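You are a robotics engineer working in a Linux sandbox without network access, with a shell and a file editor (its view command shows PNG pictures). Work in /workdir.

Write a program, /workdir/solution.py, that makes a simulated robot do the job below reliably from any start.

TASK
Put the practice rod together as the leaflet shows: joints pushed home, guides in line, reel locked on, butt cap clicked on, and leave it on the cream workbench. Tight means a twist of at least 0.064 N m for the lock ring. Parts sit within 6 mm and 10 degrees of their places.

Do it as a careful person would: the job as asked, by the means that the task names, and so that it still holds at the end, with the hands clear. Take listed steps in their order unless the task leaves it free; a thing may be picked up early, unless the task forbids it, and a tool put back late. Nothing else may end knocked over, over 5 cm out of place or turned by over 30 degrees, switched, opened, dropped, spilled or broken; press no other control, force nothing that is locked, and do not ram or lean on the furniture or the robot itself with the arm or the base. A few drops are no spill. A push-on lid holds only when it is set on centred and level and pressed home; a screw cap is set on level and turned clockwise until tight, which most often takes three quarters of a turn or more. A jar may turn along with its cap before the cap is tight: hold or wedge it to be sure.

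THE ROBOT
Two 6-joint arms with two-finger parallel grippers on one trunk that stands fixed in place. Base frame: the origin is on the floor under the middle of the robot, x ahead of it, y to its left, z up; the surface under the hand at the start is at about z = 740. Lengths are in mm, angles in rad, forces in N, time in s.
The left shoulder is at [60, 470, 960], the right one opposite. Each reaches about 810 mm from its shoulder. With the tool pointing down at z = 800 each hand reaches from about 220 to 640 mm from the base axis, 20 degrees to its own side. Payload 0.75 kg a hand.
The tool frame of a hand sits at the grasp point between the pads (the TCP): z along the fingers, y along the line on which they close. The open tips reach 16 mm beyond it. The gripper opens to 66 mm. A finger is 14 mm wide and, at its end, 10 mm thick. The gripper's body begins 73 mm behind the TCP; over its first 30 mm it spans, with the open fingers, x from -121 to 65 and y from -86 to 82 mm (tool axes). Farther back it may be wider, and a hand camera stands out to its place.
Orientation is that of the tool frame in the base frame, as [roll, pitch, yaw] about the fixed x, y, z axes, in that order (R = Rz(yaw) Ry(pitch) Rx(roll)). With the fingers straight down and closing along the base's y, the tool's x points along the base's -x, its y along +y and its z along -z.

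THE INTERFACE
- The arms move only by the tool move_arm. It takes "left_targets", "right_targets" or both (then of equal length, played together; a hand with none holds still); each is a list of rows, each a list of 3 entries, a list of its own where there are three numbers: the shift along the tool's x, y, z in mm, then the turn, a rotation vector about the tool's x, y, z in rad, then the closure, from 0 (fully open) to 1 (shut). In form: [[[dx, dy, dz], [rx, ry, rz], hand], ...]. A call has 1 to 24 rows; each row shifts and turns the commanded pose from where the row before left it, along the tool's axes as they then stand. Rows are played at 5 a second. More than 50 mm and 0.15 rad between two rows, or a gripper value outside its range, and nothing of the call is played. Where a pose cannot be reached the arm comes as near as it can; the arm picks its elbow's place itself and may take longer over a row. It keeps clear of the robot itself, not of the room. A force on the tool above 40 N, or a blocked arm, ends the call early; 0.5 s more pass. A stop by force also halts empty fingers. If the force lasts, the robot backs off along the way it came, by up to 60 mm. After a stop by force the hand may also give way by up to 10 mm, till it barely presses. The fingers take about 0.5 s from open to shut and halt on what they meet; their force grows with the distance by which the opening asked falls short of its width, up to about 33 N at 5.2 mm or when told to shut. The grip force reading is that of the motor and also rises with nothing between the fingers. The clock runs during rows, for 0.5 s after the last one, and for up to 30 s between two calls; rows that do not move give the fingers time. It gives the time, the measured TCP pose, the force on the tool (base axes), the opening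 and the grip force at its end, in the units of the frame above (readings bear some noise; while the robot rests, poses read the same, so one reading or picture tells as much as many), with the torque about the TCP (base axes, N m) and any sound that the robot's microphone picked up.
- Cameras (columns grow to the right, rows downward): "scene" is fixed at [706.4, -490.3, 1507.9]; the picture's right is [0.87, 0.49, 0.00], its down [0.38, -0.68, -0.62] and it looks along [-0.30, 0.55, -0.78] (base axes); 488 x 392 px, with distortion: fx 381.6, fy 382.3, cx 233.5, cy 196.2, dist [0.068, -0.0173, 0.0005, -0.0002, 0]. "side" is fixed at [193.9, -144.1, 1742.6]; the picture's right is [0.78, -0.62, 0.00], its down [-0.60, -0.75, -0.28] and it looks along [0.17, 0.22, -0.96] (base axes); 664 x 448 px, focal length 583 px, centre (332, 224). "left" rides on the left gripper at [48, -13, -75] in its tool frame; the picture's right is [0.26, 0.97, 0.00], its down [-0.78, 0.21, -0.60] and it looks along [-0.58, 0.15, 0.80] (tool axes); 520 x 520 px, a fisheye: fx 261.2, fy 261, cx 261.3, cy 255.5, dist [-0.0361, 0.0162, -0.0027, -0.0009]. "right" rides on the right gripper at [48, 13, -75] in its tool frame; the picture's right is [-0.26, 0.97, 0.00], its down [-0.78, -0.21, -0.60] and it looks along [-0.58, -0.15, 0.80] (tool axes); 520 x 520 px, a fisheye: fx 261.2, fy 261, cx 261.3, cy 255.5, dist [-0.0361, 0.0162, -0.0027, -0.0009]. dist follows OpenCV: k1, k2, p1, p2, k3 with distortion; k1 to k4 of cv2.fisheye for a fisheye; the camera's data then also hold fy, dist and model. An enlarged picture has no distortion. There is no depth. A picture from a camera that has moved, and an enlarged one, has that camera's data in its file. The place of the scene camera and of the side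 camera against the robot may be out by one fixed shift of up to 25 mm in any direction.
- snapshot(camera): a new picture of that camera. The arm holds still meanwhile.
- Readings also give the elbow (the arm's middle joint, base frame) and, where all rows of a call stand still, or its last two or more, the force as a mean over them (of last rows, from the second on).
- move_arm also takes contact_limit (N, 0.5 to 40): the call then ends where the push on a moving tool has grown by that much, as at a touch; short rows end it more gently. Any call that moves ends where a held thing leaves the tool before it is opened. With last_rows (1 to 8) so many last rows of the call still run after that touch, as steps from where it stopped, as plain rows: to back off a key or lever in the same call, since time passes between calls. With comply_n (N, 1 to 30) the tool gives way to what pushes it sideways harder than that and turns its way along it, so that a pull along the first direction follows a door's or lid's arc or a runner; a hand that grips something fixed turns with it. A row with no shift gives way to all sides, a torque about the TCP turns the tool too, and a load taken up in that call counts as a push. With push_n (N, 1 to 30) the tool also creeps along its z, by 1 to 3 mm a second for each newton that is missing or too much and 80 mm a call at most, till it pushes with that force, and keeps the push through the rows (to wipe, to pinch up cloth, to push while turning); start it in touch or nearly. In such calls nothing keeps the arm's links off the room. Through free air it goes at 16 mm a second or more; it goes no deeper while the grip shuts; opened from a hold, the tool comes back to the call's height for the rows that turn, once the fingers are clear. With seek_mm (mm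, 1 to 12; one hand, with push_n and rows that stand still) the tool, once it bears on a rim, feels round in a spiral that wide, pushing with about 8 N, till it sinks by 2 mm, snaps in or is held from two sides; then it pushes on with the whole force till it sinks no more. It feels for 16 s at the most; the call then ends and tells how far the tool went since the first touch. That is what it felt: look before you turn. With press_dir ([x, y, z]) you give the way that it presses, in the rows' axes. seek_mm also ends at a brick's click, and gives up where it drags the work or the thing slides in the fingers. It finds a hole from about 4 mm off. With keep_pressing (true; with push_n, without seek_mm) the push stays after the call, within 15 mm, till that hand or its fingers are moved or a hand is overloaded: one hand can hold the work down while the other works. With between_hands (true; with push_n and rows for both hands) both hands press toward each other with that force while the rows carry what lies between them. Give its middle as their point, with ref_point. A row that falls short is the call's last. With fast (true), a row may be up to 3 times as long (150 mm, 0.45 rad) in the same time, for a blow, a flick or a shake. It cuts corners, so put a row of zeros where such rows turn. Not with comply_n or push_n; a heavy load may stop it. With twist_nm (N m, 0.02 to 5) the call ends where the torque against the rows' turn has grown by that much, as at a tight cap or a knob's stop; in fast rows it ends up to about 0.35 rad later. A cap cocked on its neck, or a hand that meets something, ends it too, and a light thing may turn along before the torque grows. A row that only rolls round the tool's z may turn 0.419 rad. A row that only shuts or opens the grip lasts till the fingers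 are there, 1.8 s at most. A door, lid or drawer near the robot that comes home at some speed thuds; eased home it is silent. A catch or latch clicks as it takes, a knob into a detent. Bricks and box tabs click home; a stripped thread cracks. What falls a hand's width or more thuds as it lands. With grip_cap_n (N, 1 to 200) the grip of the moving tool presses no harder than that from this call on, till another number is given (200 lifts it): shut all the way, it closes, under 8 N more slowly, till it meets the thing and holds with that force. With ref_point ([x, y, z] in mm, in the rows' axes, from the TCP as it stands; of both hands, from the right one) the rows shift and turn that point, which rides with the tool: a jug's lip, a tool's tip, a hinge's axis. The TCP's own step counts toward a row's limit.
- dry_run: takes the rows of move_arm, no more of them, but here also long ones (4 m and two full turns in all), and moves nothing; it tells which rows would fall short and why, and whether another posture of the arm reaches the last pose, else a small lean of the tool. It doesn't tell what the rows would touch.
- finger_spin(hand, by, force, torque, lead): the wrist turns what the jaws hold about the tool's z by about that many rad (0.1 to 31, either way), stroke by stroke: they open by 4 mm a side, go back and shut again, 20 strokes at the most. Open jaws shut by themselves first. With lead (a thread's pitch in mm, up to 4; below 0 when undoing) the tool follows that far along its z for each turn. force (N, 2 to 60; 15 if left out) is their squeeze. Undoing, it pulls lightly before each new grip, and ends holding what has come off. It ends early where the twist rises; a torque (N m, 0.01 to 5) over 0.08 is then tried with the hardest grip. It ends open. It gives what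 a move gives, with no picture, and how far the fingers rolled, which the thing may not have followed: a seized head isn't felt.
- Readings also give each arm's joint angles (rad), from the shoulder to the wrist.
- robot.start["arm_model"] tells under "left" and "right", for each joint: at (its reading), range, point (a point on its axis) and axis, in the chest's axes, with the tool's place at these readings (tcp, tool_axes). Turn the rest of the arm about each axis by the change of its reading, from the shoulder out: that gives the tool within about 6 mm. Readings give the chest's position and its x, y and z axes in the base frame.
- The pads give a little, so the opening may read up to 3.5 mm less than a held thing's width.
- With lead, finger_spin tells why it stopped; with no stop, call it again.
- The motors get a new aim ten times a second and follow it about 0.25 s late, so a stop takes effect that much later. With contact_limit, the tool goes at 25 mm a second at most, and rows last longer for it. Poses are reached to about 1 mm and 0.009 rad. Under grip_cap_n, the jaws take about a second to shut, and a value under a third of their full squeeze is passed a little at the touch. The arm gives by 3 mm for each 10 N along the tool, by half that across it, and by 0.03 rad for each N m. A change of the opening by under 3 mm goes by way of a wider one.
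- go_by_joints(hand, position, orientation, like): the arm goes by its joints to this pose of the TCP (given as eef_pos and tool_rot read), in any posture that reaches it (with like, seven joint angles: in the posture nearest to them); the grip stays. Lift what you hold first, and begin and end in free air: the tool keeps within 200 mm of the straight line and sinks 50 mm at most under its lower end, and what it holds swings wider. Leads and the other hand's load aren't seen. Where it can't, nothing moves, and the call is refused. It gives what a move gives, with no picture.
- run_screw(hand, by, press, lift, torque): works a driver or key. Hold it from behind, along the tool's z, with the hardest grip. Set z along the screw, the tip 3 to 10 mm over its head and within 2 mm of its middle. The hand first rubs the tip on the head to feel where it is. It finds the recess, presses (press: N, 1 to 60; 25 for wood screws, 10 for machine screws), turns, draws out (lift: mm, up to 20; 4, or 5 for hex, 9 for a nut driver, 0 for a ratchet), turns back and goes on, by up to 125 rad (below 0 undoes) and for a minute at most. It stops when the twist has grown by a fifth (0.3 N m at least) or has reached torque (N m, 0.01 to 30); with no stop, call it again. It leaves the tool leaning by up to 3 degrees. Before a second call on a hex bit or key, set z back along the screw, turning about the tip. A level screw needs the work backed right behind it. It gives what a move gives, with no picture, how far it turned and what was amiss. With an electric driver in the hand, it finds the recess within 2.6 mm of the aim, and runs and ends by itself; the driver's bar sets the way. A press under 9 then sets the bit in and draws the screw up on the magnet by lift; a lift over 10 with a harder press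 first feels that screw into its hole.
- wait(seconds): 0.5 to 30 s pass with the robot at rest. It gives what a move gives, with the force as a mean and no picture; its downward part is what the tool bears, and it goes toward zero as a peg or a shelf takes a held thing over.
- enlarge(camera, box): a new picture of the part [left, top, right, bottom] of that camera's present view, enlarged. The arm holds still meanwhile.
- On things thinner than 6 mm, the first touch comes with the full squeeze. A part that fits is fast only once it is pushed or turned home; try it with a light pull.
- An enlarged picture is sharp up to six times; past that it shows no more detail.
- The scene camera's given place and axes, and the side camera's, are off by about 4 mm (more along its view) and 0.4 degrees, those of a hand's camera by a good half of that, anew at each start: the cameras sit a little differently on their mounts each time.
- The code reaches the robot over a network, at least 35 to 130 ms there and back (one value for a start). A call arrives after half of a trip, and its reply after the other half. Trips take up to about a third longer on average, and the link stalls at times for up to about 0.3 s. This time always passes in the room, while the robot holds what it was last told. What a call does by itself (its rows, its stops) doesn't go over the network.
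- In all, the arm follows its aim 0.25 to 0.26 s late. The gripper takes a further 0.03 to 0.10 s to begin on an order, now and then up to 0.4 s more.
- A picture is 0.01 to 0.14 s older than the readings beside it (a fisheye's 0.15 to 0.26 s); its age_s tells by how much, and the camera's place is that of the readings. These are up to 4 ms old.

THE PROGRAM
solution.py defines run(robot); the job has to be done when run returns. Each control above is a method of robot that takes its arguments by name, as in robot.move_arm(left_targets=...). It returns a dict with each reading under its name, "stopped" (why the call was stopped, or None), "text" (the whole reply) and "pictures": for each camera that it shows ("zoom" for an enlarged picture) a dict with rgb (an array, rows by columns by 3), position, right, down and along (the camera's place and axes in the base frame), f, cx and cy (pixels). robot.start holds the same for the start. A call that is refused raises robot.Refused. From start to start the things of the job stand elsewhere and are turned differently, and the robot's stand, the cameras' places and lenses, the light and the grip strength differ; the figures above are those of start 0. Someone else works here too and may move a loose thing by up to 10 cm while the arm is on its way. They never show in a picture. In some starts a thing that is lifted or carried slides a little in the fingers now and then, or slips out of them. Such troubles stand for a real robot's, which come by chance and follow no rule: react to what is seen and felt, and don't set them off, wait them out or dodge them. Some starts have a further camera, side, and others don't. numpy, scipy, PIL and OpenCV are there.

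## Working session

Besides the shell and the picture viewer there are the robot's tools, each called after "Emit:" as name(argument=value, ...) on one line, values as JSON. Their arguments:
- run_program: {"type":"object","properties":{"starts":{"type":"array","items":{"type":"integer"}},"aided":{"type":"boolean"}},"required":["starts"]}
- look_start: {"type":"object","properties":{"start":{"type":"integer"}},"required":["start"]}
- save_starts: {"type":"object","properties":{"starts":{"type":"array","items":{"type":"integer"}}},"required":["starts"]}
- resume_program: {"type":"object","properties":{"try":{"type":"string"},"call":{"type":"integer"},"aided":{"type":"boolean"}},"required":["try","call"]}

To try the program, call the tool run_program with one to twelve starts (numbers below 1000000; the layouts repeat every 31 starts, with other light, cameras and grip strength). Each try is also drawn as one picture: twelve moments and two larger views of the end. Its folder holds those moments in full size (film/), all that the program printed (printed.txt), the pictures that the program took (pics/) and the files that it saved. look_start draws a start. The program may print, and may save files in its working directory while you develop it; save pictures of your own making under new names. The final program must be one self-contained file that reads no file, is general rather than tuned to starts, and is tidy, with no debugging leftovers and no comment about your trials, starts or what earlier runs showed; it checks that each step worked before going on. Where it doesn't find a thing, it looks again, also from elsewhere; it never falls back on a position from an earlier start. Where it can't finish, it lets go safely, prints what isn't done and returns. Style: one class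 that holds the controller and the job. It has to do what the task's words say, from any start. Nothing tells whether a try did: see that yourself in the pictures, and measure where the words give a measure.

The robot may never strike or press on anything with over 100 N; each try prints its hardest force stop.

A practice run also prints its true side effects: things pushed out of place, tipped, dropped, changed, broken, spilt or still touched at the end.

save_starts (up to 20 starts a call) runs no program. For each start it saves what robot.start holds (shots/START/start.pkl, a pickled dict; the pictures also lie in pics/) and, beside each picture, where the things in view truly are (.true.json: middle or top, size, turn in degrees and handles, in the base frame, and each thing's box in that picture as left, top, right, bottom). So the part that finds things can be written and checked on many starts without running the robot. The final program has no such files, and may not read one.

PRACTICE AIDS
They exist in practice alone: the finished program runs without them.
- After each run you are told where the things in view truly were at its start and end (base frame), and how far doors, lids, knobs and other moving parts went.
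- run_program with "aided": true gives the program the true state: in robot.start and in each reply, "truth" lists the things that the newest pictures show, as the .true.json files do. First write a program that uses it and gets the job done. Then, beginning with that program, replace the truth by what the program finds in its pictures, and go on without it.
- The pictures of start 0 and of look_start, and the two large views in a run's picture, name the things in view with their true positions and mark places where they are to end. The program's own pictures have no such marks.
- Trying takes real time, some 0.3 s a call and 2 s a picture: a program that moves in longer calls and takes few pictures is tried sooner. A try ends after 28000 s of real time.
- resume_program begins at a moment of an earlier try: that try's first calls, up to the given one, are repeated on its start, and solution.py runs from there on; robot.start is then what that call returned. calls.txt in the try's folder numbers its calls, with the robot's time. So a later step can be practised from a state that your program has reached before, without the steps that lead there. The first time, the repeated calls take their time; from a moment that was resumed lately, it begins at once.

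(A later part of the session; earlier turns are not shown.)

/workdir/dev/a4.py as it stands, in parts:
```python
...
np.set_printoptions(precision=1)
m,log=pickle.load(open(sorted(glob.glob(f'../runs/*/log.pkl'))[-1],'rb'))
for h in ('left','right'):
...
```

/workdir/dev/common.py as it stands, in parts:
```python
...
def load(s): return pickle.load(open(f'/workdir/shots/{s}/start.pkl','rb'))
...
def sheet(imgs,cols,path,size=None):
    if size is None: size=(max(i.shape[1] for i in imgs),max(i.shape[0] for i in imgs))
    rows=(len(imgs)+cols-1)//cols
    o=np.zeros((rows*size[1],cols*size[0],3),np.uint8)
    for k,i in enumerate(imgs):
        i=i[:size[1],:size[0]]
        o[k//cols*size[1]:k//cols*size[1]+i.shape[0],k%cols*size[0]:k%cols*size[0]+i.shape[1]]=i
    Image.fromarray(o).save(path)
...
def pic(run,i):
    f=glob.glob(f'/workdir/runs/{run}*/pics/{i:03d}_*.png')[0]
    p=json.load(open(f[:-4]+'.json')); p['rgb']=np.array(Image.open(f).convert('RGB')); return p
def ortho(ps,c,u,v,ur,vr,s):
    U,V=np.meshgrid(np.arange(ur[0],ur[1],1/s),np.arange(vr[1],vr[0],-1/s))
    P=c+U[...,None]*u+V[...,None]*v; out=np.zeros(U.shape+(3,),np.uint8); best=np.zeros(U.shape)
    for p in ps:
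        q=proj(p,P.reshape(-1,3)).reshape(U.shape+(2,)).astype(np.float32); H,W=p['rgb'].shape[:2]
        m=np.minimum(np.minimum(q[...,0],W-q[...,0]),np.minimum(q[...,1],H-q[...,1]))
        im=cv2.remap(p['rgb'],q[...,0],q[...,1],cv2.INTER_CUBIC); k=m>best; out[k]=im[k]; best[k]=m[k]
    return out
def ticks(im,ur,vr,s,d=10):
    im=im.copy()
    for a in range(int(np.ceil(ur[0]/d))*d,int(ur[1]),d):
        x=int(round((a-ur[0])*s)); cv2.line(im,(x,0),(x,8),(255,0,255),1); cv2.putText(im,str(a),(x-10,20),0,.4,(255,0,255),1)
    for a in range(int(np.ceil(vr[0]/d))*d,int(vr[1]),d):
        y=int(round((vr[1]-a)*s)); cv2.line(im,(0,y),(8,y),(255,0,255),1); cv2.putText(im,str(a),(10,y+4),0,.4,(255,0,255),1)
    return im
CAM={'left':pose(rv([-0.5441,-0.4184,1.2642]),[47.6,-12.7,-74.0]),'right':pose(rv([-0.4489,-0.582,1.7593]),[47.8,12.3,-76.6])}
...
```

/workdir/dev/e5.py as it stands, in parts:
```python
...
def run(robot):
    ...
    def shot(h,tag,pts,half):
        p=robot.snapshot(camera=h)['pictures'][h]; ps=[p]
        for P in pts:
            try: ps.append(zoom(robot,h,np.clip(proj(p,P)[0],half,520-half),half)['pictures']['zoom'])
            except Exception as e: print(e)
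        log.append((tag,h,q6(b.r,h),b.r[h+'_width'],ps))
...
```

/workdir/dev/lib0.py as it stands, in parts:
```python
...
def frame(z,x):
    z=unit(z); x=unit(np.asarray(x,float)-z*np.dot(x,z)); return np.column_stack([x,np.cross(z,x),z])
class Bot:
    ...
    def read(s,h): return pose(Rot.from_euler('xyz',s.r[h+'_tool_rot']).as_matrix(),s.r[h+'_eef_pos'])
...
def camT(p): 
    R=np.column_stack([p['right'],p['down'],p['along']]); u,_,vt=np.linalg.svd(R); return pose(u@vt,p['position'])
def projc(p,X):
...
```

View /workdir/v/s1.png

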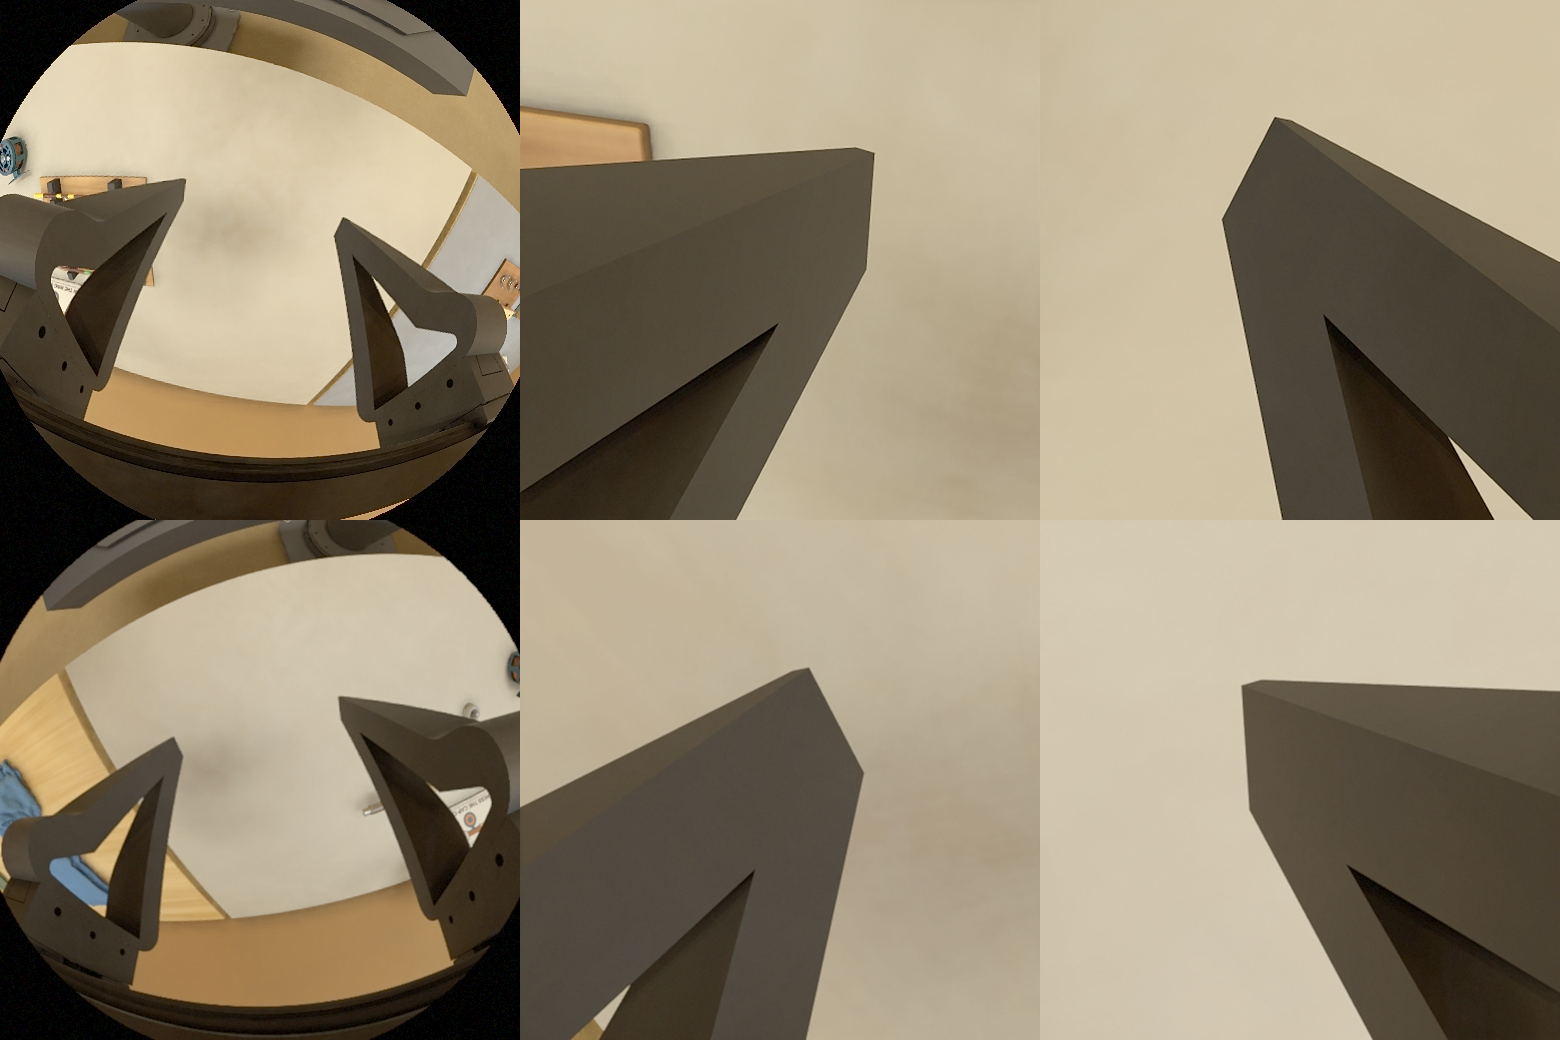

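```bash
mkdir -p /workdir/src && cd /workdir/src && cat > a_geom.py <<'EOF'
"""Puts the practice rod together with two arms, guided by the hand cameras."""
from types import SimpleNamespace as Bag

import cv2
import numpy as np
from scipy.spatial import ConvexHull
from scipy.spatial.transform import Rotation

X, Y, Z = np.eye(3)
DEG = np.pi / 180


# ---------------------------------------------------------------- geometry

def rot(v):
    return Rotation.from_rotvec(v).as_matrix()


def rotvec(R):
    return Rotation.from_matrix(R).as_rotvec()


def norm(v):
    return np.linalg.norm(v, axis=-1)


def unit(v):
    v = np.asarray(v, float)
    return v / (norm(v)[..., None] + 1e-12)


def pose(R=np.eye(3), p=(0, 0, 0)):
    T = np.eye(4)
    T[:3, :3], T[:3, 3] = R, p
    return T


def shift(*p):
    return pose(p=np.ravel(p))


def spin(v, about=(0, 0, 0)):
    """The turn by rotation vector v about a point."""
    R = rot(v)
    return pose(R, about - R @ about)


def inv(T):
    return pose(T[:3, :3].T, -T[:3, :3].T @ T[:3, 3])


def at(T, P):
    return np.asarray(P, float) @ T[:3, :3].T + T[:3, 3]


def axes_xz(x, z):
    """Axes with x as given and z as near to the given z as can be."""
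    y = unit(np.cross(z, x))
    return np.column_stack([unit(x), y, np.cross(unit(x), y)])


def heading(a):
    return np.array([np.cos(a), np.sin(a), 0.0])


def wrap(a):
    return (a + np.pi) % (2 * np.pi) - np.pi
EOF
cat > c_vis.py <<'EOF'


# ------------------------------------------------------------------ vision

def project(view, P):
    """Pixels of points P (any leading shape) given in the frame that view.T stands in."""
    C = (P - view.T[:3, 3]) @ view.T[:3, :3]
    x, y, z, k = C[..., 0], C[..., 1], C[..., 2], view.dist
    if view.model == 'fisheye':
        r = np.hypot(x, y) + 1e-9
        t = np.minimum(np.arctan2(r, z), 1.5)
        t2 = t * t
        s = t * (1 + t2 * (k[0] + t2 * (k[1] + t2 * (k[2] + t2 * k[3])))) / r
    else:
        s = 1 / np.maximum(z, 1.0)
        if k is not None:
            r2 = np.minimum((x * x + y * y) * s * s, 2.0)
            s = s * (1 + r2 * (k[0] + r2 * k[1]))
    return np.stack([x * s, y * s], -1) * view.f + view.c


def sight_lines(view, uv):
    """Directions in which the pixels uv look."""
    x = (np.asarray(uv, float) - view.c) / view.f
    d, k = norm(x)[..., None] + 1e-9, view.dist
    t = d.copy()
    for _ in range(6 if k is not None else 0):
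        t = d / (1 + k[0] * t ** 2 + k[1] * t ** 4)
    if view.model != 'fisheye':
        t = np.arctan(t)
    return np.concatenate([x / d * np.sin(t), np.cos(t)], -1) @ view.T[:3, :3].T


def make_view(pic, T=None):
    if T is None:
        u, _, vt = np.linalg.svd(np.column_stack([pic['right'], pic['down'], pic['along']]))
        T = pose(u @ vt, pic['position'])
    return Bag(rgb=np.asarray(pic['rgb'], np.float32), T=T, model=pic.get('model'), dist=pic.get('dist'),
               f=np.array([pic['f'], pic.get('fy', pic['f'])]), c=np.array([pic['cx'], pic['cy']]), maps={})


def in_view(view, uv, margin=3):
    h, w = view.rgb.shape[:2]
    ok = (uv.min(-1) > margin) & (uv[..., 0] < w - 1 - margin) & (uv[..., 1] < h - 1 - margin)
    return ok & (norm(uv - view.c) < 272 - margin) if view.model == 'fisheye' else ok


def sample(image, uv):
    uv = np.asarray(uv, np.float32)
    flat = uv.reshape(-1, uv.shape[-2], 2)
    return cv2.remap(image, flat, None, cv2.INTER_LINEAR).reshape(uv.shape[:-1] + image.shape[2:])


def layer(view, name, blur=0):
    """How much each pixel has a colour; under 'edge', the edges' strength and doubled direction."""
    if (name, blur) not in view.maps:
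        if blur:
            out = cv2.GaussianBlur(layer(view, name), (0, 0), blur)
        elif name == 'edge':
            image = cv2.GaussianBlur(np.sqrt(view.rgb + 6), (0, 0), 0.7)
            gx, gy = (cv2.Sobel(image, -1, *d, scale=1 / 8) for d in ((1, 0), (0, 1)))
            xx, yy, xy = (gx * gx).sum(2), (gy * gy).sum(2), (gx * gy).sum(2)
            size = np.sqrt(xx + yy) + 1e-6
            out = np.dstack([xx - yy, 2 * xy]) / (size * (size + 0.6))[..., None]
        else:
            R, G, B = np.moveaxis(cv2.GaussianBlur(view.rgb, (0, 0), 0.6) + 6, 2, 0)
            out = np.ones_like(R)
            features = np.log(R / G), np.log(B / G), np.log(np.maximum(np.maximum(R, G), B))
            for value, (low, high), soft in zip(features, COLOURS[name], (0.1, 0.12, 0.25)):
                out *= np.clip(np.minimum(value - low, high - value) / soft + 0.5, 0, 1)
        view.maps[name, blur] = out.astype(np.float32)
    return view.maps[name, blur]


def is_inside(solid, P):
    if solid.kind == 'hull':
        return (P @ solid.planes[:, :3].T + solid.planes[:, 3]).max(-1) < -0.05
    Q = at(inv(solid.T), P)
    return np.hypot(Q[..., 1], Q[..., 2]) < np.interp(Q[..., 0], solid.s, solid.r, 0, 0) - 0.1


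def solid_marks(solid, eye, step):
    """Rows of (point, direction, weight) on a solid's edges, and of (point, colour) on its skin."""
    edges, skin = [], []

    def along(a, b):
        n = max(1, int(round(norm(b - a) / step)))
        return a + np.outer((np.arange(n) + 0.5) / n, b - a)

    if solid.kind == 'hull':
        for a, b, planes in solid.edges:
            facing = (planes[:, :3] @ eye + planes[:, 3] > 0).sum()
            if facing:
                edges.append((along(a, b), b - a, 1.0 if facing == 1 else 0.3))
                skin.append((along(a, b) + 1.5 * unit(solid.middle - (a + b) / 2) + 2 * unit(eye - a), solid.colour))
        return edges, skin
    e = at(inv(solid.T), eye)
    out, facing = np.hypot(e[1], e[2]) + 1e-6, np.arctan2(e[2], e[1])

    def round_(s, r, a):
        return at(solid.T, np.stack(np.broadcast_arrays(s, r * np.cos(a), r * np.sin(a)), -1))

    def circle(s, r):
        a = np.linspace(0, 2 * np.pi, max(10, int(6.3 * r / step)), endpoint=False) + facing
        return round_(s, r, a), round_(s, r, a + 0.01) - round_(s, r, a - 0.01)

    if solid.kind == 'wire':
        P, D = circle(0, solid.radius)
        return [(P + side * solid.gauge * unit(np.cross(D, eye - P)), D, 0.7) for side in (-1, 1)], []
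    for s0, s1, r0, r1, colour in solid.parts:
        touch = (r0 + (r1 - r0) / (s1 - s0) * (e[0] - s0)) / out
        for side in (-1, 1) if abs(touch) < 1 else ():
            a, b = (round_(s, r, facing + side * np.arccos(touch)) for s, r in ((s0, r0), (s1, r1)))
            edges.append((along(a, b), b - a, 1.0))
            skin.append((along(*(round_(s, r + 0.2, facing + side * 0.5) for s, r in ((s0, r0), (s1, r1)))), colour))
    for s, r in solid.rims:
        edges.append((*circle(s, r), 1.0))
    return edges, skin


def marks(view, shape, T, screens, step):
    """The edge and skin points of a shape at pose T that the view can see, in the shape's frame."""
    eye = at(inv(T), view.T[:3, 3])
    edges, skin = [], []
    for solid in shape:
        e, k = solid_marks(solid, eye, step)
        edges += [np.column_stack([P, unit(D) * np.ones_like(P), np.full(len(P), w)]) for P, D, w in e]
        skin += [np.column_stack([P, np.full(len(P), list(COLOURS).index(c))]) for P, c in k if c]

    def visible(rows):
        P = rows[:, :3]
        path = P[:, None] + unit(eye - P)[:, None] * np.geomspace(0.6, 80, 24)[:, None]
        seen = in_view(view, project(view, at(T, P)))
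        for solid in shape:
            if solid.kind != 'wire':
                seen &= ~is_inside(solid, path).any(1)
        for place, solids in screens:
            for solid in solids:
                seen &= ~is_inside(solid, at(inv(place) @ T, path)).any(1)
        return rows[seen]

    return visible(np.vstack(edges)), visible(np.vstack(skin + [np.zeros((0, 4))]))


def edge_normals(view, edges, T):
    P = at(T, edges[:, :3])
    uv = project(view, P)
    t = unit(project(view, P + 0.1 * edges[:, 3:6] @ T[:3, :3].T) - uv)
    return uv, np.column_stack([-t[:, 1], t[:, 0]])


def likeness(view, edges, skin, T, poses, blur):
    """For each of many poses near T: how well the edges, and how well the colours, are met."""
    def pixels(rows):
        return project(view, rows[:, :3] @ poses[:, :3, :3].transpose(0, 2, 1) + poses[:, None, :3, 3])

    if not len(edges):
        return np.zeros((2, len(poses)))
    n = edge_normals(view, edges, T)[1]
    doubled = np.column_stack([n[:, 0] ** 2 - n[:, 1] ** 2, 2 * n[:, 0] * n[:, 1]]) * edges[:, 6:]
    lines = (sample(layer(view, 'edge', blur), pixels(edges)) * doubled).sum((1, 2)) / edges[:, 6].sum()
    colour, total = np.zeros(len(poses)), 1e-9
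    for k in np.unique(skin[:, 3]):
        rows = skin[skin[:, 3] == k]
        weight = np.sqrt(len(rows))
        colour += weight * sample(layer(view, list(COLOURS)[int(k)], blur), pixels(rows)).mean(1)
        total += weight
    return np.array([lines, colour / total])


def edge_offsets(view, uv, n, reach):
    """How far along n the nearest strong edge lies from each pixel, and how sure that is."""
    d = np.linspace(-1.5 * reach, 1.5 * reach, 25)
    line = uv[:, None] + n[:, None] * d[:, None]
    t = n[:, None, ::-1] * [1, -1]
    slope = sum(sample(view.rgb, line + k * t + 0.7 * n[:, None]) - sample(view.rgb, line + k * t - 0.7 * n[:, None])
                for k in (-1, 0, 1))
    size = norm(slope) / 3
    peak = np.zeros_like(size, bool)
    peak[:, 1:-1] = (size[:, 1:-1] >= size[:, :-2]) & (size[:, 1:-1] > size[:, 2:])
    worth = peak * size / (size + 20) * np.exp(-0.5 * (d / reach) ** 2)
    i = np.clip(worth.argmax(1), 1, len(d) - 2)
    a, b, c = (size[np.arange(len(i)), i + k] for k in (-1, 0, 1))
    fine = np.clip((a - c) / (2 * np.minimum(a - 2 * b + c, -1e-6)), -1, 1)
    return d[i] + fine * (d[1] - d[0]), peak.any(1) * np.clip((b - 6) / 14, 0, 1)


def fit(views, shape, T, frame, spread, screens=(), step=2.0, search=True):
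    """Moves a shape from pose T till it lies on its image.

    The pose is in doubt by `spread` (mm along, then degrees about, the axes of `frame`). A random
    search on blurred colours and edges comes first, then least squares on the edges themselves.
    """
    spread = np.array(spread, float) * [1, 1, 1, DEG, DEG, DEG]
    local = inv(frame) @ T

    def placed(z):
        d = np.atleast_2d(z) * spread
        M = np.tile(np.eye(4), (len(d), 1, 1))
        M[:, :3, :3], M[:, :3, 3] = rot(d[:, 3:]), d[:, :3]
        return frame @ M @ local

    z, root, dice = np.zeros(6), np.eye(6), np.random.default_rng(0)
    for turn in range(14 if search else 0):
        T = placed(z)[0]
        trials = z + dice.standard_normal((900 if turn < 2 else 300, 6)) @ root.T
        poses, score = placed(trials), -0.002 * (trials ** 2).sum(1)
        if turn % 3 == 0:
            seen = [marks(view, shape, T, screens, 2 * step) for view in views]
        for view, (edges, skin) in zip(views, seen):
            if len(edges):
                P = edges[::4, :3] @ poses[:60, :3, :3].transpose(0, 2, 1) + poses[:60, None, :3, 3]
                wander = np.sqrt(project(view, P).var(0).mean())
                blur = int(2 ** np.clip(np.round(np.log2(0.3 * wander + 1e-3)), 0, 4))
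                lines, colour = likeness(view, edges, skin, T, poses, blur)
                score += (np.sqrt(blur) * lines + colour) / len(views)
        best = trials[np.argsort(-score)[:24]]
        z = best.mean(0)
        root = np.linalg.cholesky(0.8 * np.cov(best.T) + 0.2 * root @ root.T + 1e-9 * np.eye(6))
    for turn, slack in enumerate((1.2, 1.0, 0.8, 0.6, 0.5, 0.4, 0.4)):
        poses = placed(z + np.vstack([np.zeros(6), 1e-3 * np.eye(6)]))
        if turn % 3 == 0:
            seen = [marks(view, shape, poses[0], screens, step) for view in views]
        H, g, met, count = np.eye(6), -z, 0, 1e-9
        for view, (edges, _) in zip(views, seen):
            if not len(edges):
                continue
            uv, n = edge_normals(view, edges, poses[0])
            scale = view.f[0] / norm(at(poses[0], edges[:, :3]) - view.T[:3, 3]).mean()
            reach = slack * max(2.5, scale)
            d, sure = edge_offsets(view, uv, n, reach)
            J = np.column_stack([((project(view, at(M, edges[:, :3])) - uv) * n).sum(1) for M in poses[1:]]) / 1e-3
            w = edges[:, 6] * sure / (1 + (d / (0.5 * reach)) ** 2)
            noise = max(0.7, 0.25 * scale) ** 2
            H, g = H + J.T @ (J * w[:, None]) / noise, g + J.T @ (w * d) / noise
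            met, count = met + (edges[:, 6] * sure * (abs(d) < 1.2 * reach)).sum(), count + edges[:, 6].sum()
        z = z + np.linalg.solve(H, g)
    T = placed(z)[0]
    lines, colour = np.mean([likeness(v, *m, T, T[None], 1)[:, 0] for v, m in zip(views, seen)], 0)
    return Bag(T=T, edges=met / count, lines=lines, colour=colour, count=count, strain=norm(z),
               doubt=np.sqrt(np.diag(np.linalg.inv(H))) * spread / [1, 1, 1, DEG, DEG, DEG])
EOF
cat > b_parts.py <<'EOF'


# --------------------------------------------------------------- the parts

# Ranges of log(R/G), log(B/G) and log(brightest channel).
COLOURS = {
    'red': ((0.85, 9), (-0.45, 0.6), (4.4, 9)),
    'yellow': ((-0.05, 0.38), (-9, -0.85), (4.3, 9)),
    'green': ((-9, -0.2), (-9, -0.2), (3.6, 9)),
    'blue': ((-9, -0.1), (0.33, 9), (3.8, 9)),
    'white': ((-0.1, 0.25), (-0.42, 0.1), (4.8, 9)),
    'brown': ((0.42, 1.0), (-0.62, 0.0), (3.3, 5.15)),
    'grey': ((-0.05, 0.3), (-0.4, 0.1), (3.7, 4.95)),
    'cork': ((0.2, 0.45), (-0.7, -0.33), (4.6, 9)),
    'teal': ((-9, -0.08), (-0.1, 0.33), (3.0, 9)),
    'black': ((-0.3, 0.45), (-0.5, 0.3), (0, 4.45)),
}


def lathe(parts, rims=(), T=np.eye(4)):
    """A solid turned about x, from parts (s0, s1, r0, r1, colour) and rims (s, r) that show as lines."""
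    return Bag(kind='lathe', parts=parts, rims=rims, T=T,
               s=np.ravel([p[:2] for p in parts]), r=np.ravel([p[2:4] for p in parts]))


def wire(centre, radius, gauge):
    return Bag(kind='wire', T=shift(centre), radius=radius, gauge=gauge)


def hull(corners, colour=None):
    corners = np.array(corners, float)
    h = ConvexHull(corners)
    edges = [(*corners[np.intersect1d(h.simplices[i], h.simplices[j])], h.equations[[i, j]])
             for i in range(len(h.simplices)) for j in h.neighbors[i]
             if i < j and h.equations[i, :3] @ h.equations[j, :3] < 0.9999]
    return Bag(kind='hull', planes=h.equations, edges=edges, middle=corners.mean(0), colour=colour)


def box(xs, ys, zs, colour=None):
    return hull([(x, y, z) for x in xs for y in ys for z in zs], colour)
EOF
cat > /workdir/dev/V.py <<'EOF'
import sys,pickle,glob,json,time
from PIL import Image
for f in ('a_geom','b_parts','c_vis'): exec(open(f'/workdir/src/{f}.py').read())
np.set_printoptions(precision=2,suppress=True,linewidth=200)
from common import load,truth,sheet,pic,CAM
def draw(view,shape,T,screens=(),step=2.,sc=1,im=None,col=(255,0,255),gam=1):
    if im is None: im=cv2.resize((255*(view.rgb/255)**gam).astype(np.uint8),None,fx=sc,fy=sc,interpolation=cv2.INTER_CUBIC)
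    e,k=marks(view,shape,T,screens,step)
    for u in project(view,at(T,e[:,:3])): cv2.circle(im,tuple(int(round(x*16)) for x in (u+.5)*sc-.5),14,col,-1,cv2.LINE_AA,4)
    return im
def crop(im,view,shape,T,sc=1,m=20):
    e,k=marks(view,shape,T,(),2.); u=project(view,at(T,e[:,:3]))*sc
    a=np.maximum(u.min(0)-m,0).astype(int); b=(u.max(0)+m).astype(int); return im[a[1]:b[1],a[0]:b[0]]
def lab(im,t): im=np.ascontiguousarray(im); cv2.putText(im,t,(4,14),0,.5,(0,0,0),3); cv2.putText(im,t,(4,14),0,.5,(0,255,255),1); return im
EOF
cd /workdir/dev && cat > t1.py <<'EOF'
from V import *
# finger tip corners from the zooms: polygon corners of the dark silhouette
from scipy.optimize import least_squares
D=[]
for r in sorted(glob.glob('../runs/010_*')):
    am,T,log=pickle.load(open(r+'/log.pkl','rb'))
    for tag,h,q,w,ps in log[:2]:
        for p in ps:
            v=make_view(p,CAM[h]); m=(cv2.GaussianBlur(v.rgb,(0,0),.7).max(2)<125).astype(np.uint8)
            c=np.vstack(cv2.findContours(m,cv2.RETR_LIST,cv2.CHAIN_APPROX_NONE)[0])[:,0].astype(float)
            D.append((r,h,w,v,c[in_view(v,c)]))
pickle.dump(D,open('/tmp/D.pkl','wb'))
# mean back-projection of the silhouettes on the inner-face planes
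im=np.full((900,1500,3),255,np.uint8)
for r,h,w,v,c in D:
    if v.model!='fisheye': continue
    d=sight_lines(v,c)
    for sg in(-1,1):
        t=(sg*w/2-v.T[1,3])/d[:,1]; P=v.T[:3,3]+d*t[:,None]; P=P[(t>0)&(t<200)]
        near=sg*v.T[1,3]>0
        for x,_,z in P:
            if abs(x)<45 and -75<z<35: im[int((35-z)*8)%900,int((x+45)*8)+750*near]=(255,0,0) if h=='left' else (0,0,255)
for k in(0,750):
    for z in range(-70,31,10): cv2.putText(im,str(z),(k,int((35-z)*8)),0,.4,(0,0,0)); cv2.line(im,(k+350,(35-z)*8),(k+370,(35-z)*8),(0,0,0))
Image.fromarray(im).save('../v/s1.png')
EOF
python3 t1.py
```

```text
(no output)
```

View /workdir/v/s1.png

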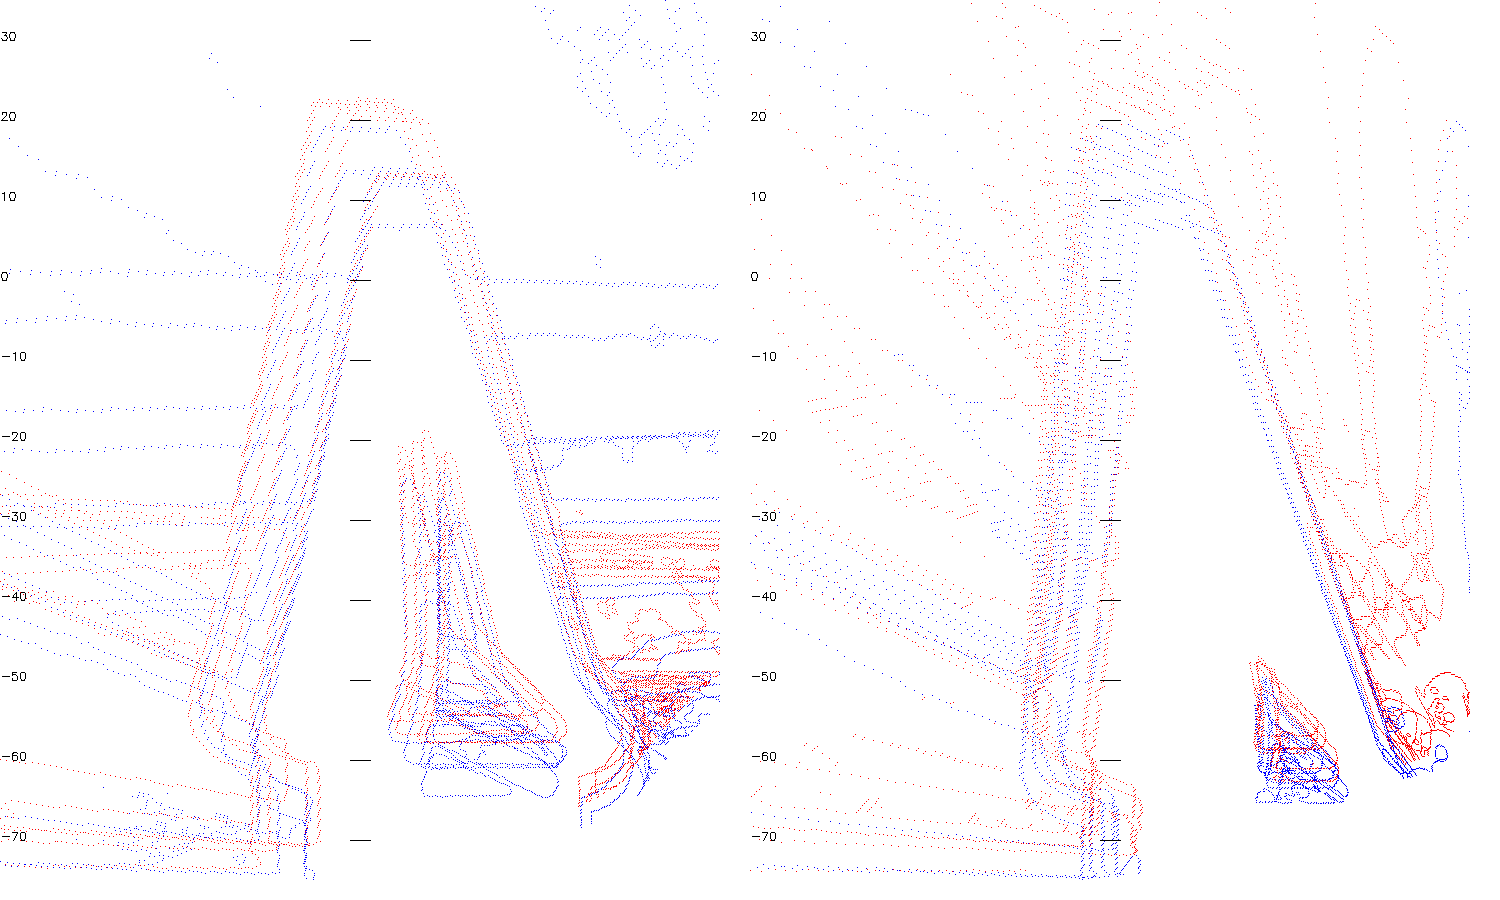

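```bash
cd /workdir/dev && cat > t2.py <<'EOF'
from V import *
from scipy.optimize import least_squares
from scipy.spatial import cKDTree
G=[]
for r in sorted(glob.glob('../runs/010_*')):
    am,T,log=pickle.load(open(r+'/log.pkl','rb'))
    for tag,h,q,w,ps in log[:2]: G.append((h,w,[make_view(p,CAM[h]) for p in ps]))
for s in range(31):
    st=load(s)
    for h in CAM: G.append((h,66.,[make_view(st['pictures'][h],CAM[h])]))
def segs(p,sg):
    a,zt,b,y1,t,a2,c,y2=p
    A=np.array([a,33,zt]);B=np.array([-a,33,zt]);C=np.array([-b,33+y1,-45]);A2=np.array([a2,33+t,zt]);E=np.array([c,33+y2,-10])
    S=[(A,B,5),(B,C,14),(A2,E,8),(A,A2,1)]
    P=np.vstack([u+np.outer((np.arange(n)+.5)/n,v-u) for u,v,n in S]); D=np.vstack([np.tile(unit(v-u),(n,1)) for u,v,n in S])
    return np.column_stack([P*[1,sg,1],D*[1,sg,1]])
def pts(p): return np.vstack([segs(p,1),segs(p,-1)])
def Tc(c): return pose(rot(c[3:]*DEG*.25),c[:3]*2.5)
p=np.array([5,16,20,3,1.5,5,11,20.]); C=np.zeros((len(G),6))
trees=[]
for h,w,vs in G:
    v=vs[0]; m=(cv2.GaussianBlur(v.rgb,(0,0),.7).max(2)<115).astype(np.uint8)
    c=np.vstack(cv2.findContours(m,cv2.RETR_LIST,cv2.CHAIN_APPROX_NONE)[0])[:,0].astype(float); trees.append(cKDTree(c))
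from scipy.sparse import lil_matrix
for it in range(14):
    E=pts(p); obs=[]
    for i,(h,w,vs) in enumerate(G):
        o=[]
        for v in (vs if it>7 else vs[:1]):
            uv,n=edge_normals(v,E,Tc(C[i]))
            if it<6:
                d,j=trees[i].query(uv); tgt=trees[i].data[j]; wt=1/(1+(d/(12/(1+it)))**2)
            else:
                d,wt=edge_offsets(v,uv,n,2.5 if v.model else 7); tgt=uv+n*d[:,None]; wt=wt*in_view(v,uv,8)/(1+(d/(1 if v.model else 3))**2)*(1 if v.model else .3)
            o.append((v,tgt,n,np.sqrt(wt)))
        obs.append(o)
    def res(x):
        E=pts(x[:8]); out=[]
        for o,c in zip(obs,x[8:].reshape(-1,6)):
            P=at(Tc(c),E[:,:3]); out+= [((project(v,P)-t)*n).sum(1)*w/.5 for v,t,n,w in o]+[c]
        return np.concatenate(out)
    x=np.r_[p,C.ravel()]; n=len(res(x)); S=lil_matrix((n,len(x))); S[:,:8]=1; k=0
    for i,o in enumerate(obs): m=len(o)*len(E)+6; S[k:k+m,8+6*i:14+6*i]=1; k+=m
    r=least_squares(res,x,jac_sparsity=S,max_nfev=8); p=r.x[:8]; C=r.x[8:].reshape(-1,6)
    print(it,p,np.sqrt((r.fun**2).mean()))
for h in CAM:
    c=np.array([C[i] for i in range(len(G)) if G[i][0]==h])*[2.5,2.5,2.5,.25,.25,.25]; print(h,c.mean(0),c.std(0))
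print(C[:12]*[2.5,2.5,2.5,.25,.25,.25]); print(np.array([C[12+2*s+k] for s in(10,14,17,20,3,6) for k in(0,1)])*[2.5,2.5,2.5,.25,.25,.25])
ims=[]
for i in(0,1,20,21):
    for v in G[i][2]:
        im=v.rgb.astype(np.uint8).copy()
        for u in project(v,at(Tc(C[i]),pts(p)[:,:3])): cv2.circle(im,tuple(int(round(x)) for x in u),1,(255,0,255),-1)
        ims.append(im)
sheet(ims,4,'../v/s1.png')
EOF
time python3 t2.py
```

```text
0 [ 4.68 19.43 26.53  6.05 15.28  2.1  13.78  7.69] 3.991305748157112
1 [ 4.86 15.12 28.12  6.95 14.12  1.59 10.29 11.27] 1.6769442842215747
2 [ 4.84 15.94 28.9   7.22 12.26  1.84  9.73 13.29] 1.31799424835064
3 [ 4.81 15.91 28.37  6.93  9.41  2.58  9.33 14.68] 1.14345837299303
4 [ 4.81 15.89 27.81  6.61  6.48  3.32  9.25 14.94] 1.0327579689818365
5 [ 4.83 15.84 27.19  6.25  4.3   3.83  9.44 14.13] 0.9463946852202325
6 [ 5.08 16.28 26.72  5.92  3.15  4.41  9.89 13.78] 0.4952132466875484
7 [ 5.09 16.28 26.37  5.72  2.74  4.5  10.04 13.19] 0.4936284757606009
8 [ 5.14 16.28 26.14  5.62  2.43  4.61 10.2  12.72] 0.5091654201088754
9 [ 5.15 16.23 26.08  5.61  2.4   4.66 10.24 12.64] 0.5132627857557078
10 [ 5.15 16.21 26.06  5.61  2.41  4.67 10.24 12.65] 0.5093399610193072
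11 [ 5.15 16.19 26.05  5.6   2.41  4.66 10.24 12.64] 0.5043963264311027
12 [ 5.15 16.18 26.06  5.61  2.39  4.67 10.22 12.67] 0.49817679216450655
13 [ 5.14 16.17 26.06  5.61  2.4   4.67 10.22 12.7 ] 0.4928984549505847
left [ 2.8  -0.34  2.03 -0.03  0.03  0.09] [2.   1.39 2.05 0.19 0.13 0.19]
right [ 3.84 -0.5  -2.03  0.05 -0.   -0.03] [2.23 1.2  2.4  0.12 0.13 0.2 ]
[[ 4.27  2.11  1.51 -0.55 -0.01 -0.05]
 [ 2.14 -0.04 -2.2  -0.12 -0.36  0.03]
 [ 3.51 -1.8   2.19 -0.69 -0.17 -0.06]
 [ 1.33  1.43  0.47  0.02 -0.26 -0.24]
 [ 0.7  -1.14  2.98 -0.04 -0.1  -0.1 ]
 [ 4.49 -1.56 -6.68 -0.13 -0.15 -0.09]
 [ 5.24  2.03  1.41 -0.27 -0.24  0.05]
 [ 5.84  0.15 -2.76 -0.26 -0.05 -0.04]
 [ 3.07  0.47  4.73 -0.15  0.15 -0.07]
 [ 6.09 -1.04 -2.28  0.01 -0.26  0.11]
 [ 1.84 -1.71  2.64 -0.08 -0.11  0.47]
 [ 6.16  1.3  -4.91  0.07 -0.05 -0.02]]
[[ 4.43  1.97  1.24 -0.13  0.13  0.12]
 [ 2.35 -0.07 -2.52  0.02 -0.13  0.13]
 [ 3.89 -2.28  1.08  0.04  0.32 -0.01]
 [ 1.58  1.36  0.23  0.21 -0.04 -0.17]
 [ 0.83 -1.24  2.92  0.23 -0.    0.04]
 [ 4.92 -2.25 -5.56  0.03 -0.16 -1.02]
 [ 5.43  1.87  1.12  0.07 -0.05  0.17]
 [ 6.02  0.09 -2.87 -0.06  0.17  0.05]
 [ 3.18  0.35  4.76  0.05  0.17  0.03]
 [ 6.33 -1.08 -2.57  0.13 -0.02  0.14]
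 [ 0.66 -0.21  6.37 -0.21 -0.29  0.95]
 [ 6.38  1.22 -5.05  0.21  0.16 -0.02]]
real	0m13.705s
user	0m13.226s
sys	0m0.570s
```

View /workdir/v/s1.png

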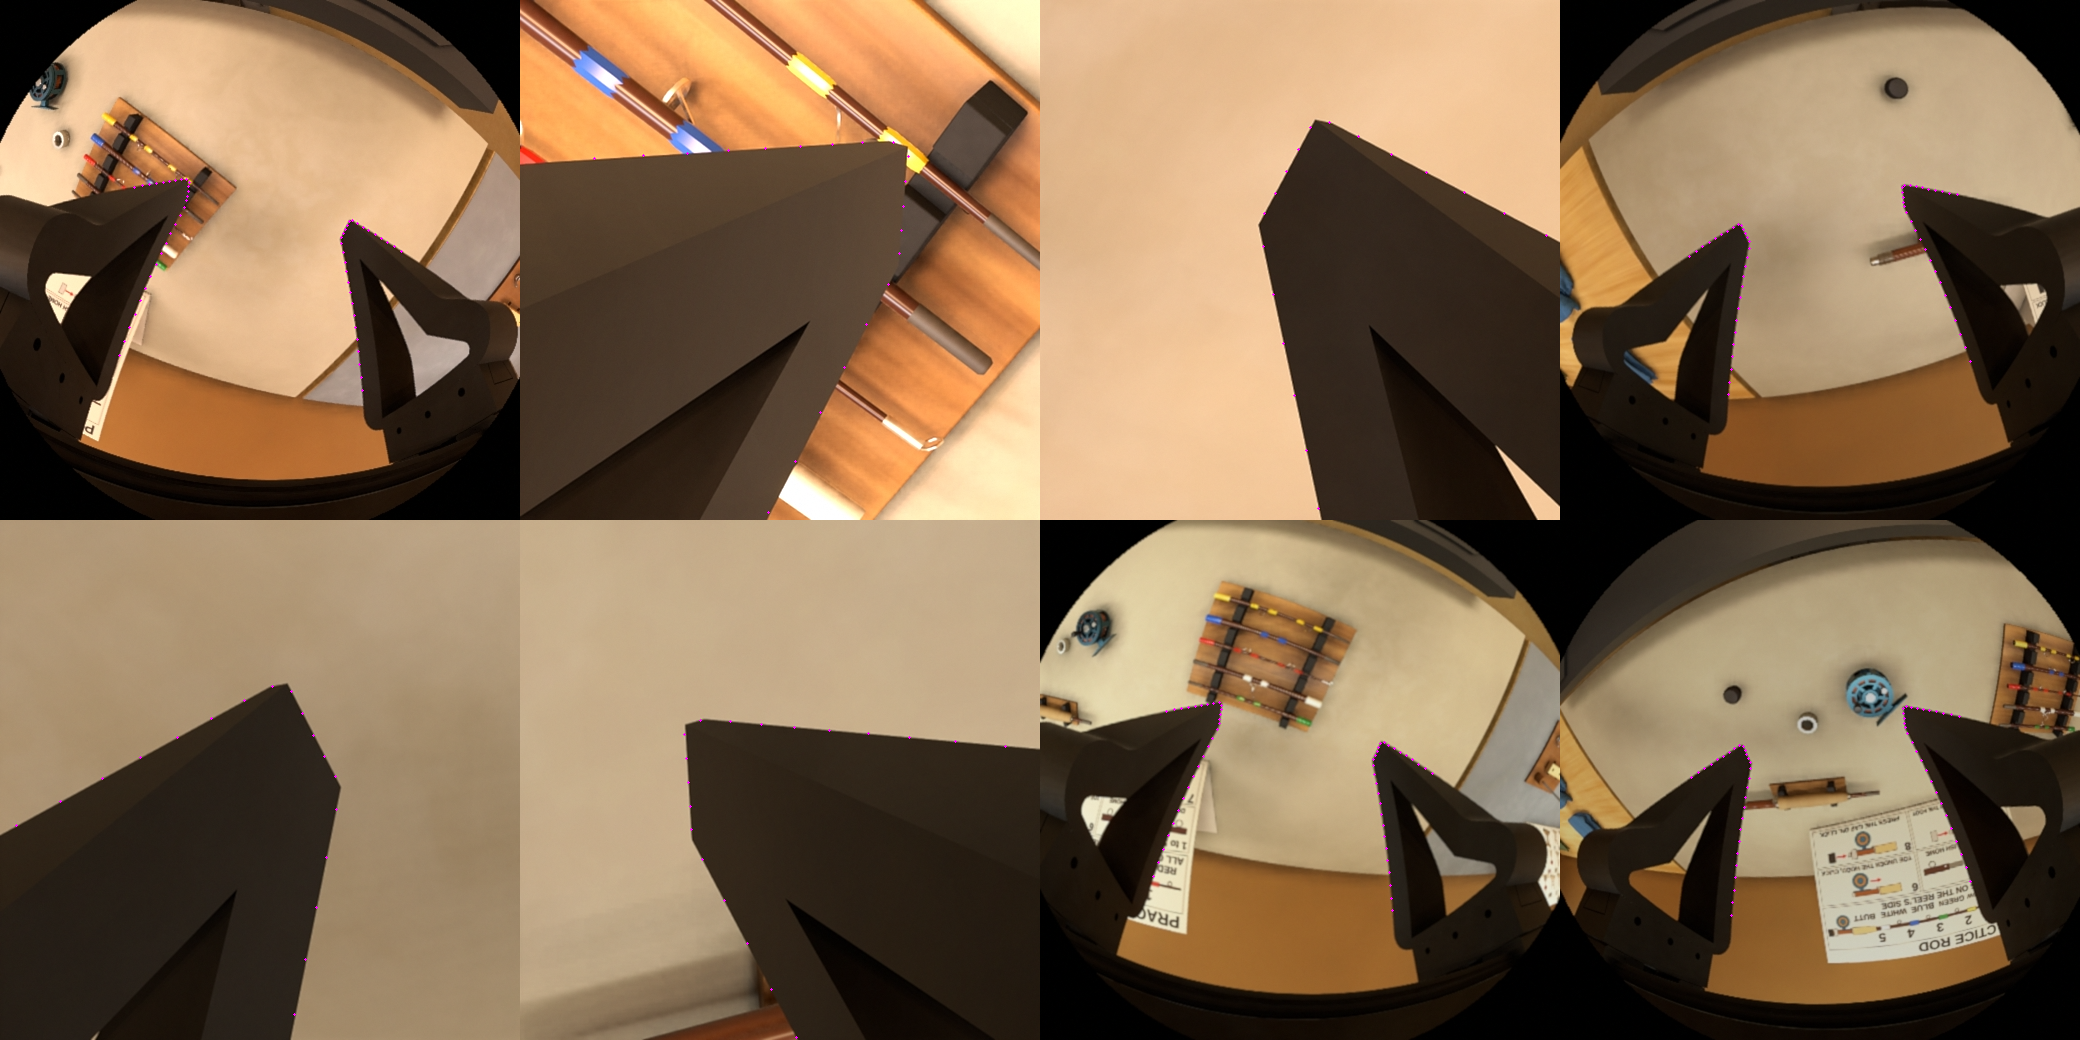

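```bash
cd /workdir/dev
cat > t3.py <<'EOF'
from V import *
from common import ortho,ticks
ps=[pic('006_start0',i) for i in (6,7,8)]
a=np.radians(-88); u=heading(a); v=np.cross(Z,u)
c=np.array([570,-181,766.])
im=ortho(ps,c,u,v,(-170,170),(-45,45),5); im=ticks(im,(-170,170),(-45,45),5)
ps=[pic('006_start0',9)]
a=np.radians(153); u=heading(a); v=np.cross(Z,u)
ims=[ticks(ortho(ps,np.array([468,-103,z]),u,v,(-60,60),(-55,55),5),(-60,60),(-55,55),5) for z in(758,775)]
o=np.zeros((1000,1700,3),np.uint8); o[:450]=im; o[450:,:600]=ims[0]; o[450:,600:1200]=ims[1]
Image.fromarray(o).save('../v/s1.png')
EOF
python3 t3.py
```

```text
(no output)
```

View /workdir/v/s1.png

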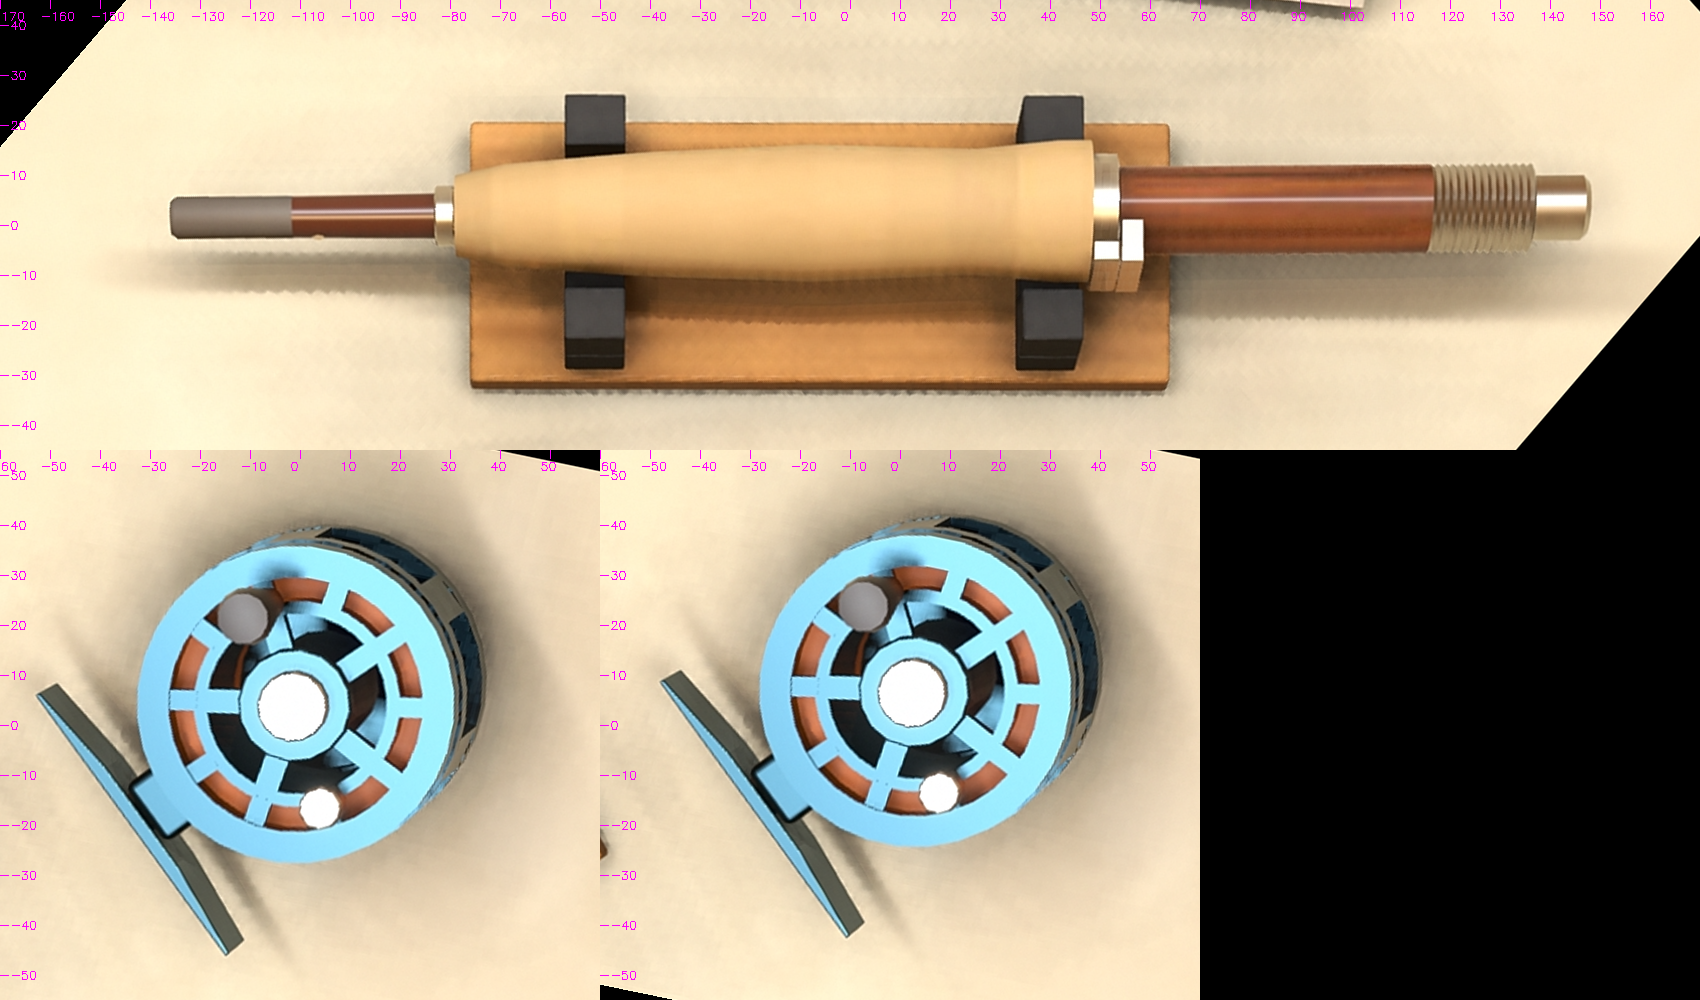

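```bash
cd /workdir/dev && cat > t3.py <<'EOF'
from V import *
from common import ortho,ticks
ps=[pic('006_start0',i) for i in (2,3,4,5)]
a=np.radians(-60); u=heading(a); v=np.cross(Z,u)
c=np.array([391,137,764.])
im=ortho(ps,c,u,v,(-110,115),(-90,100),7); im=ticks(im,(-110,115),(-90,100),7)
Image.fromarray(im).save('../v/s1.png')
EOF
python3 t3.py
```

```text
(no output)
```

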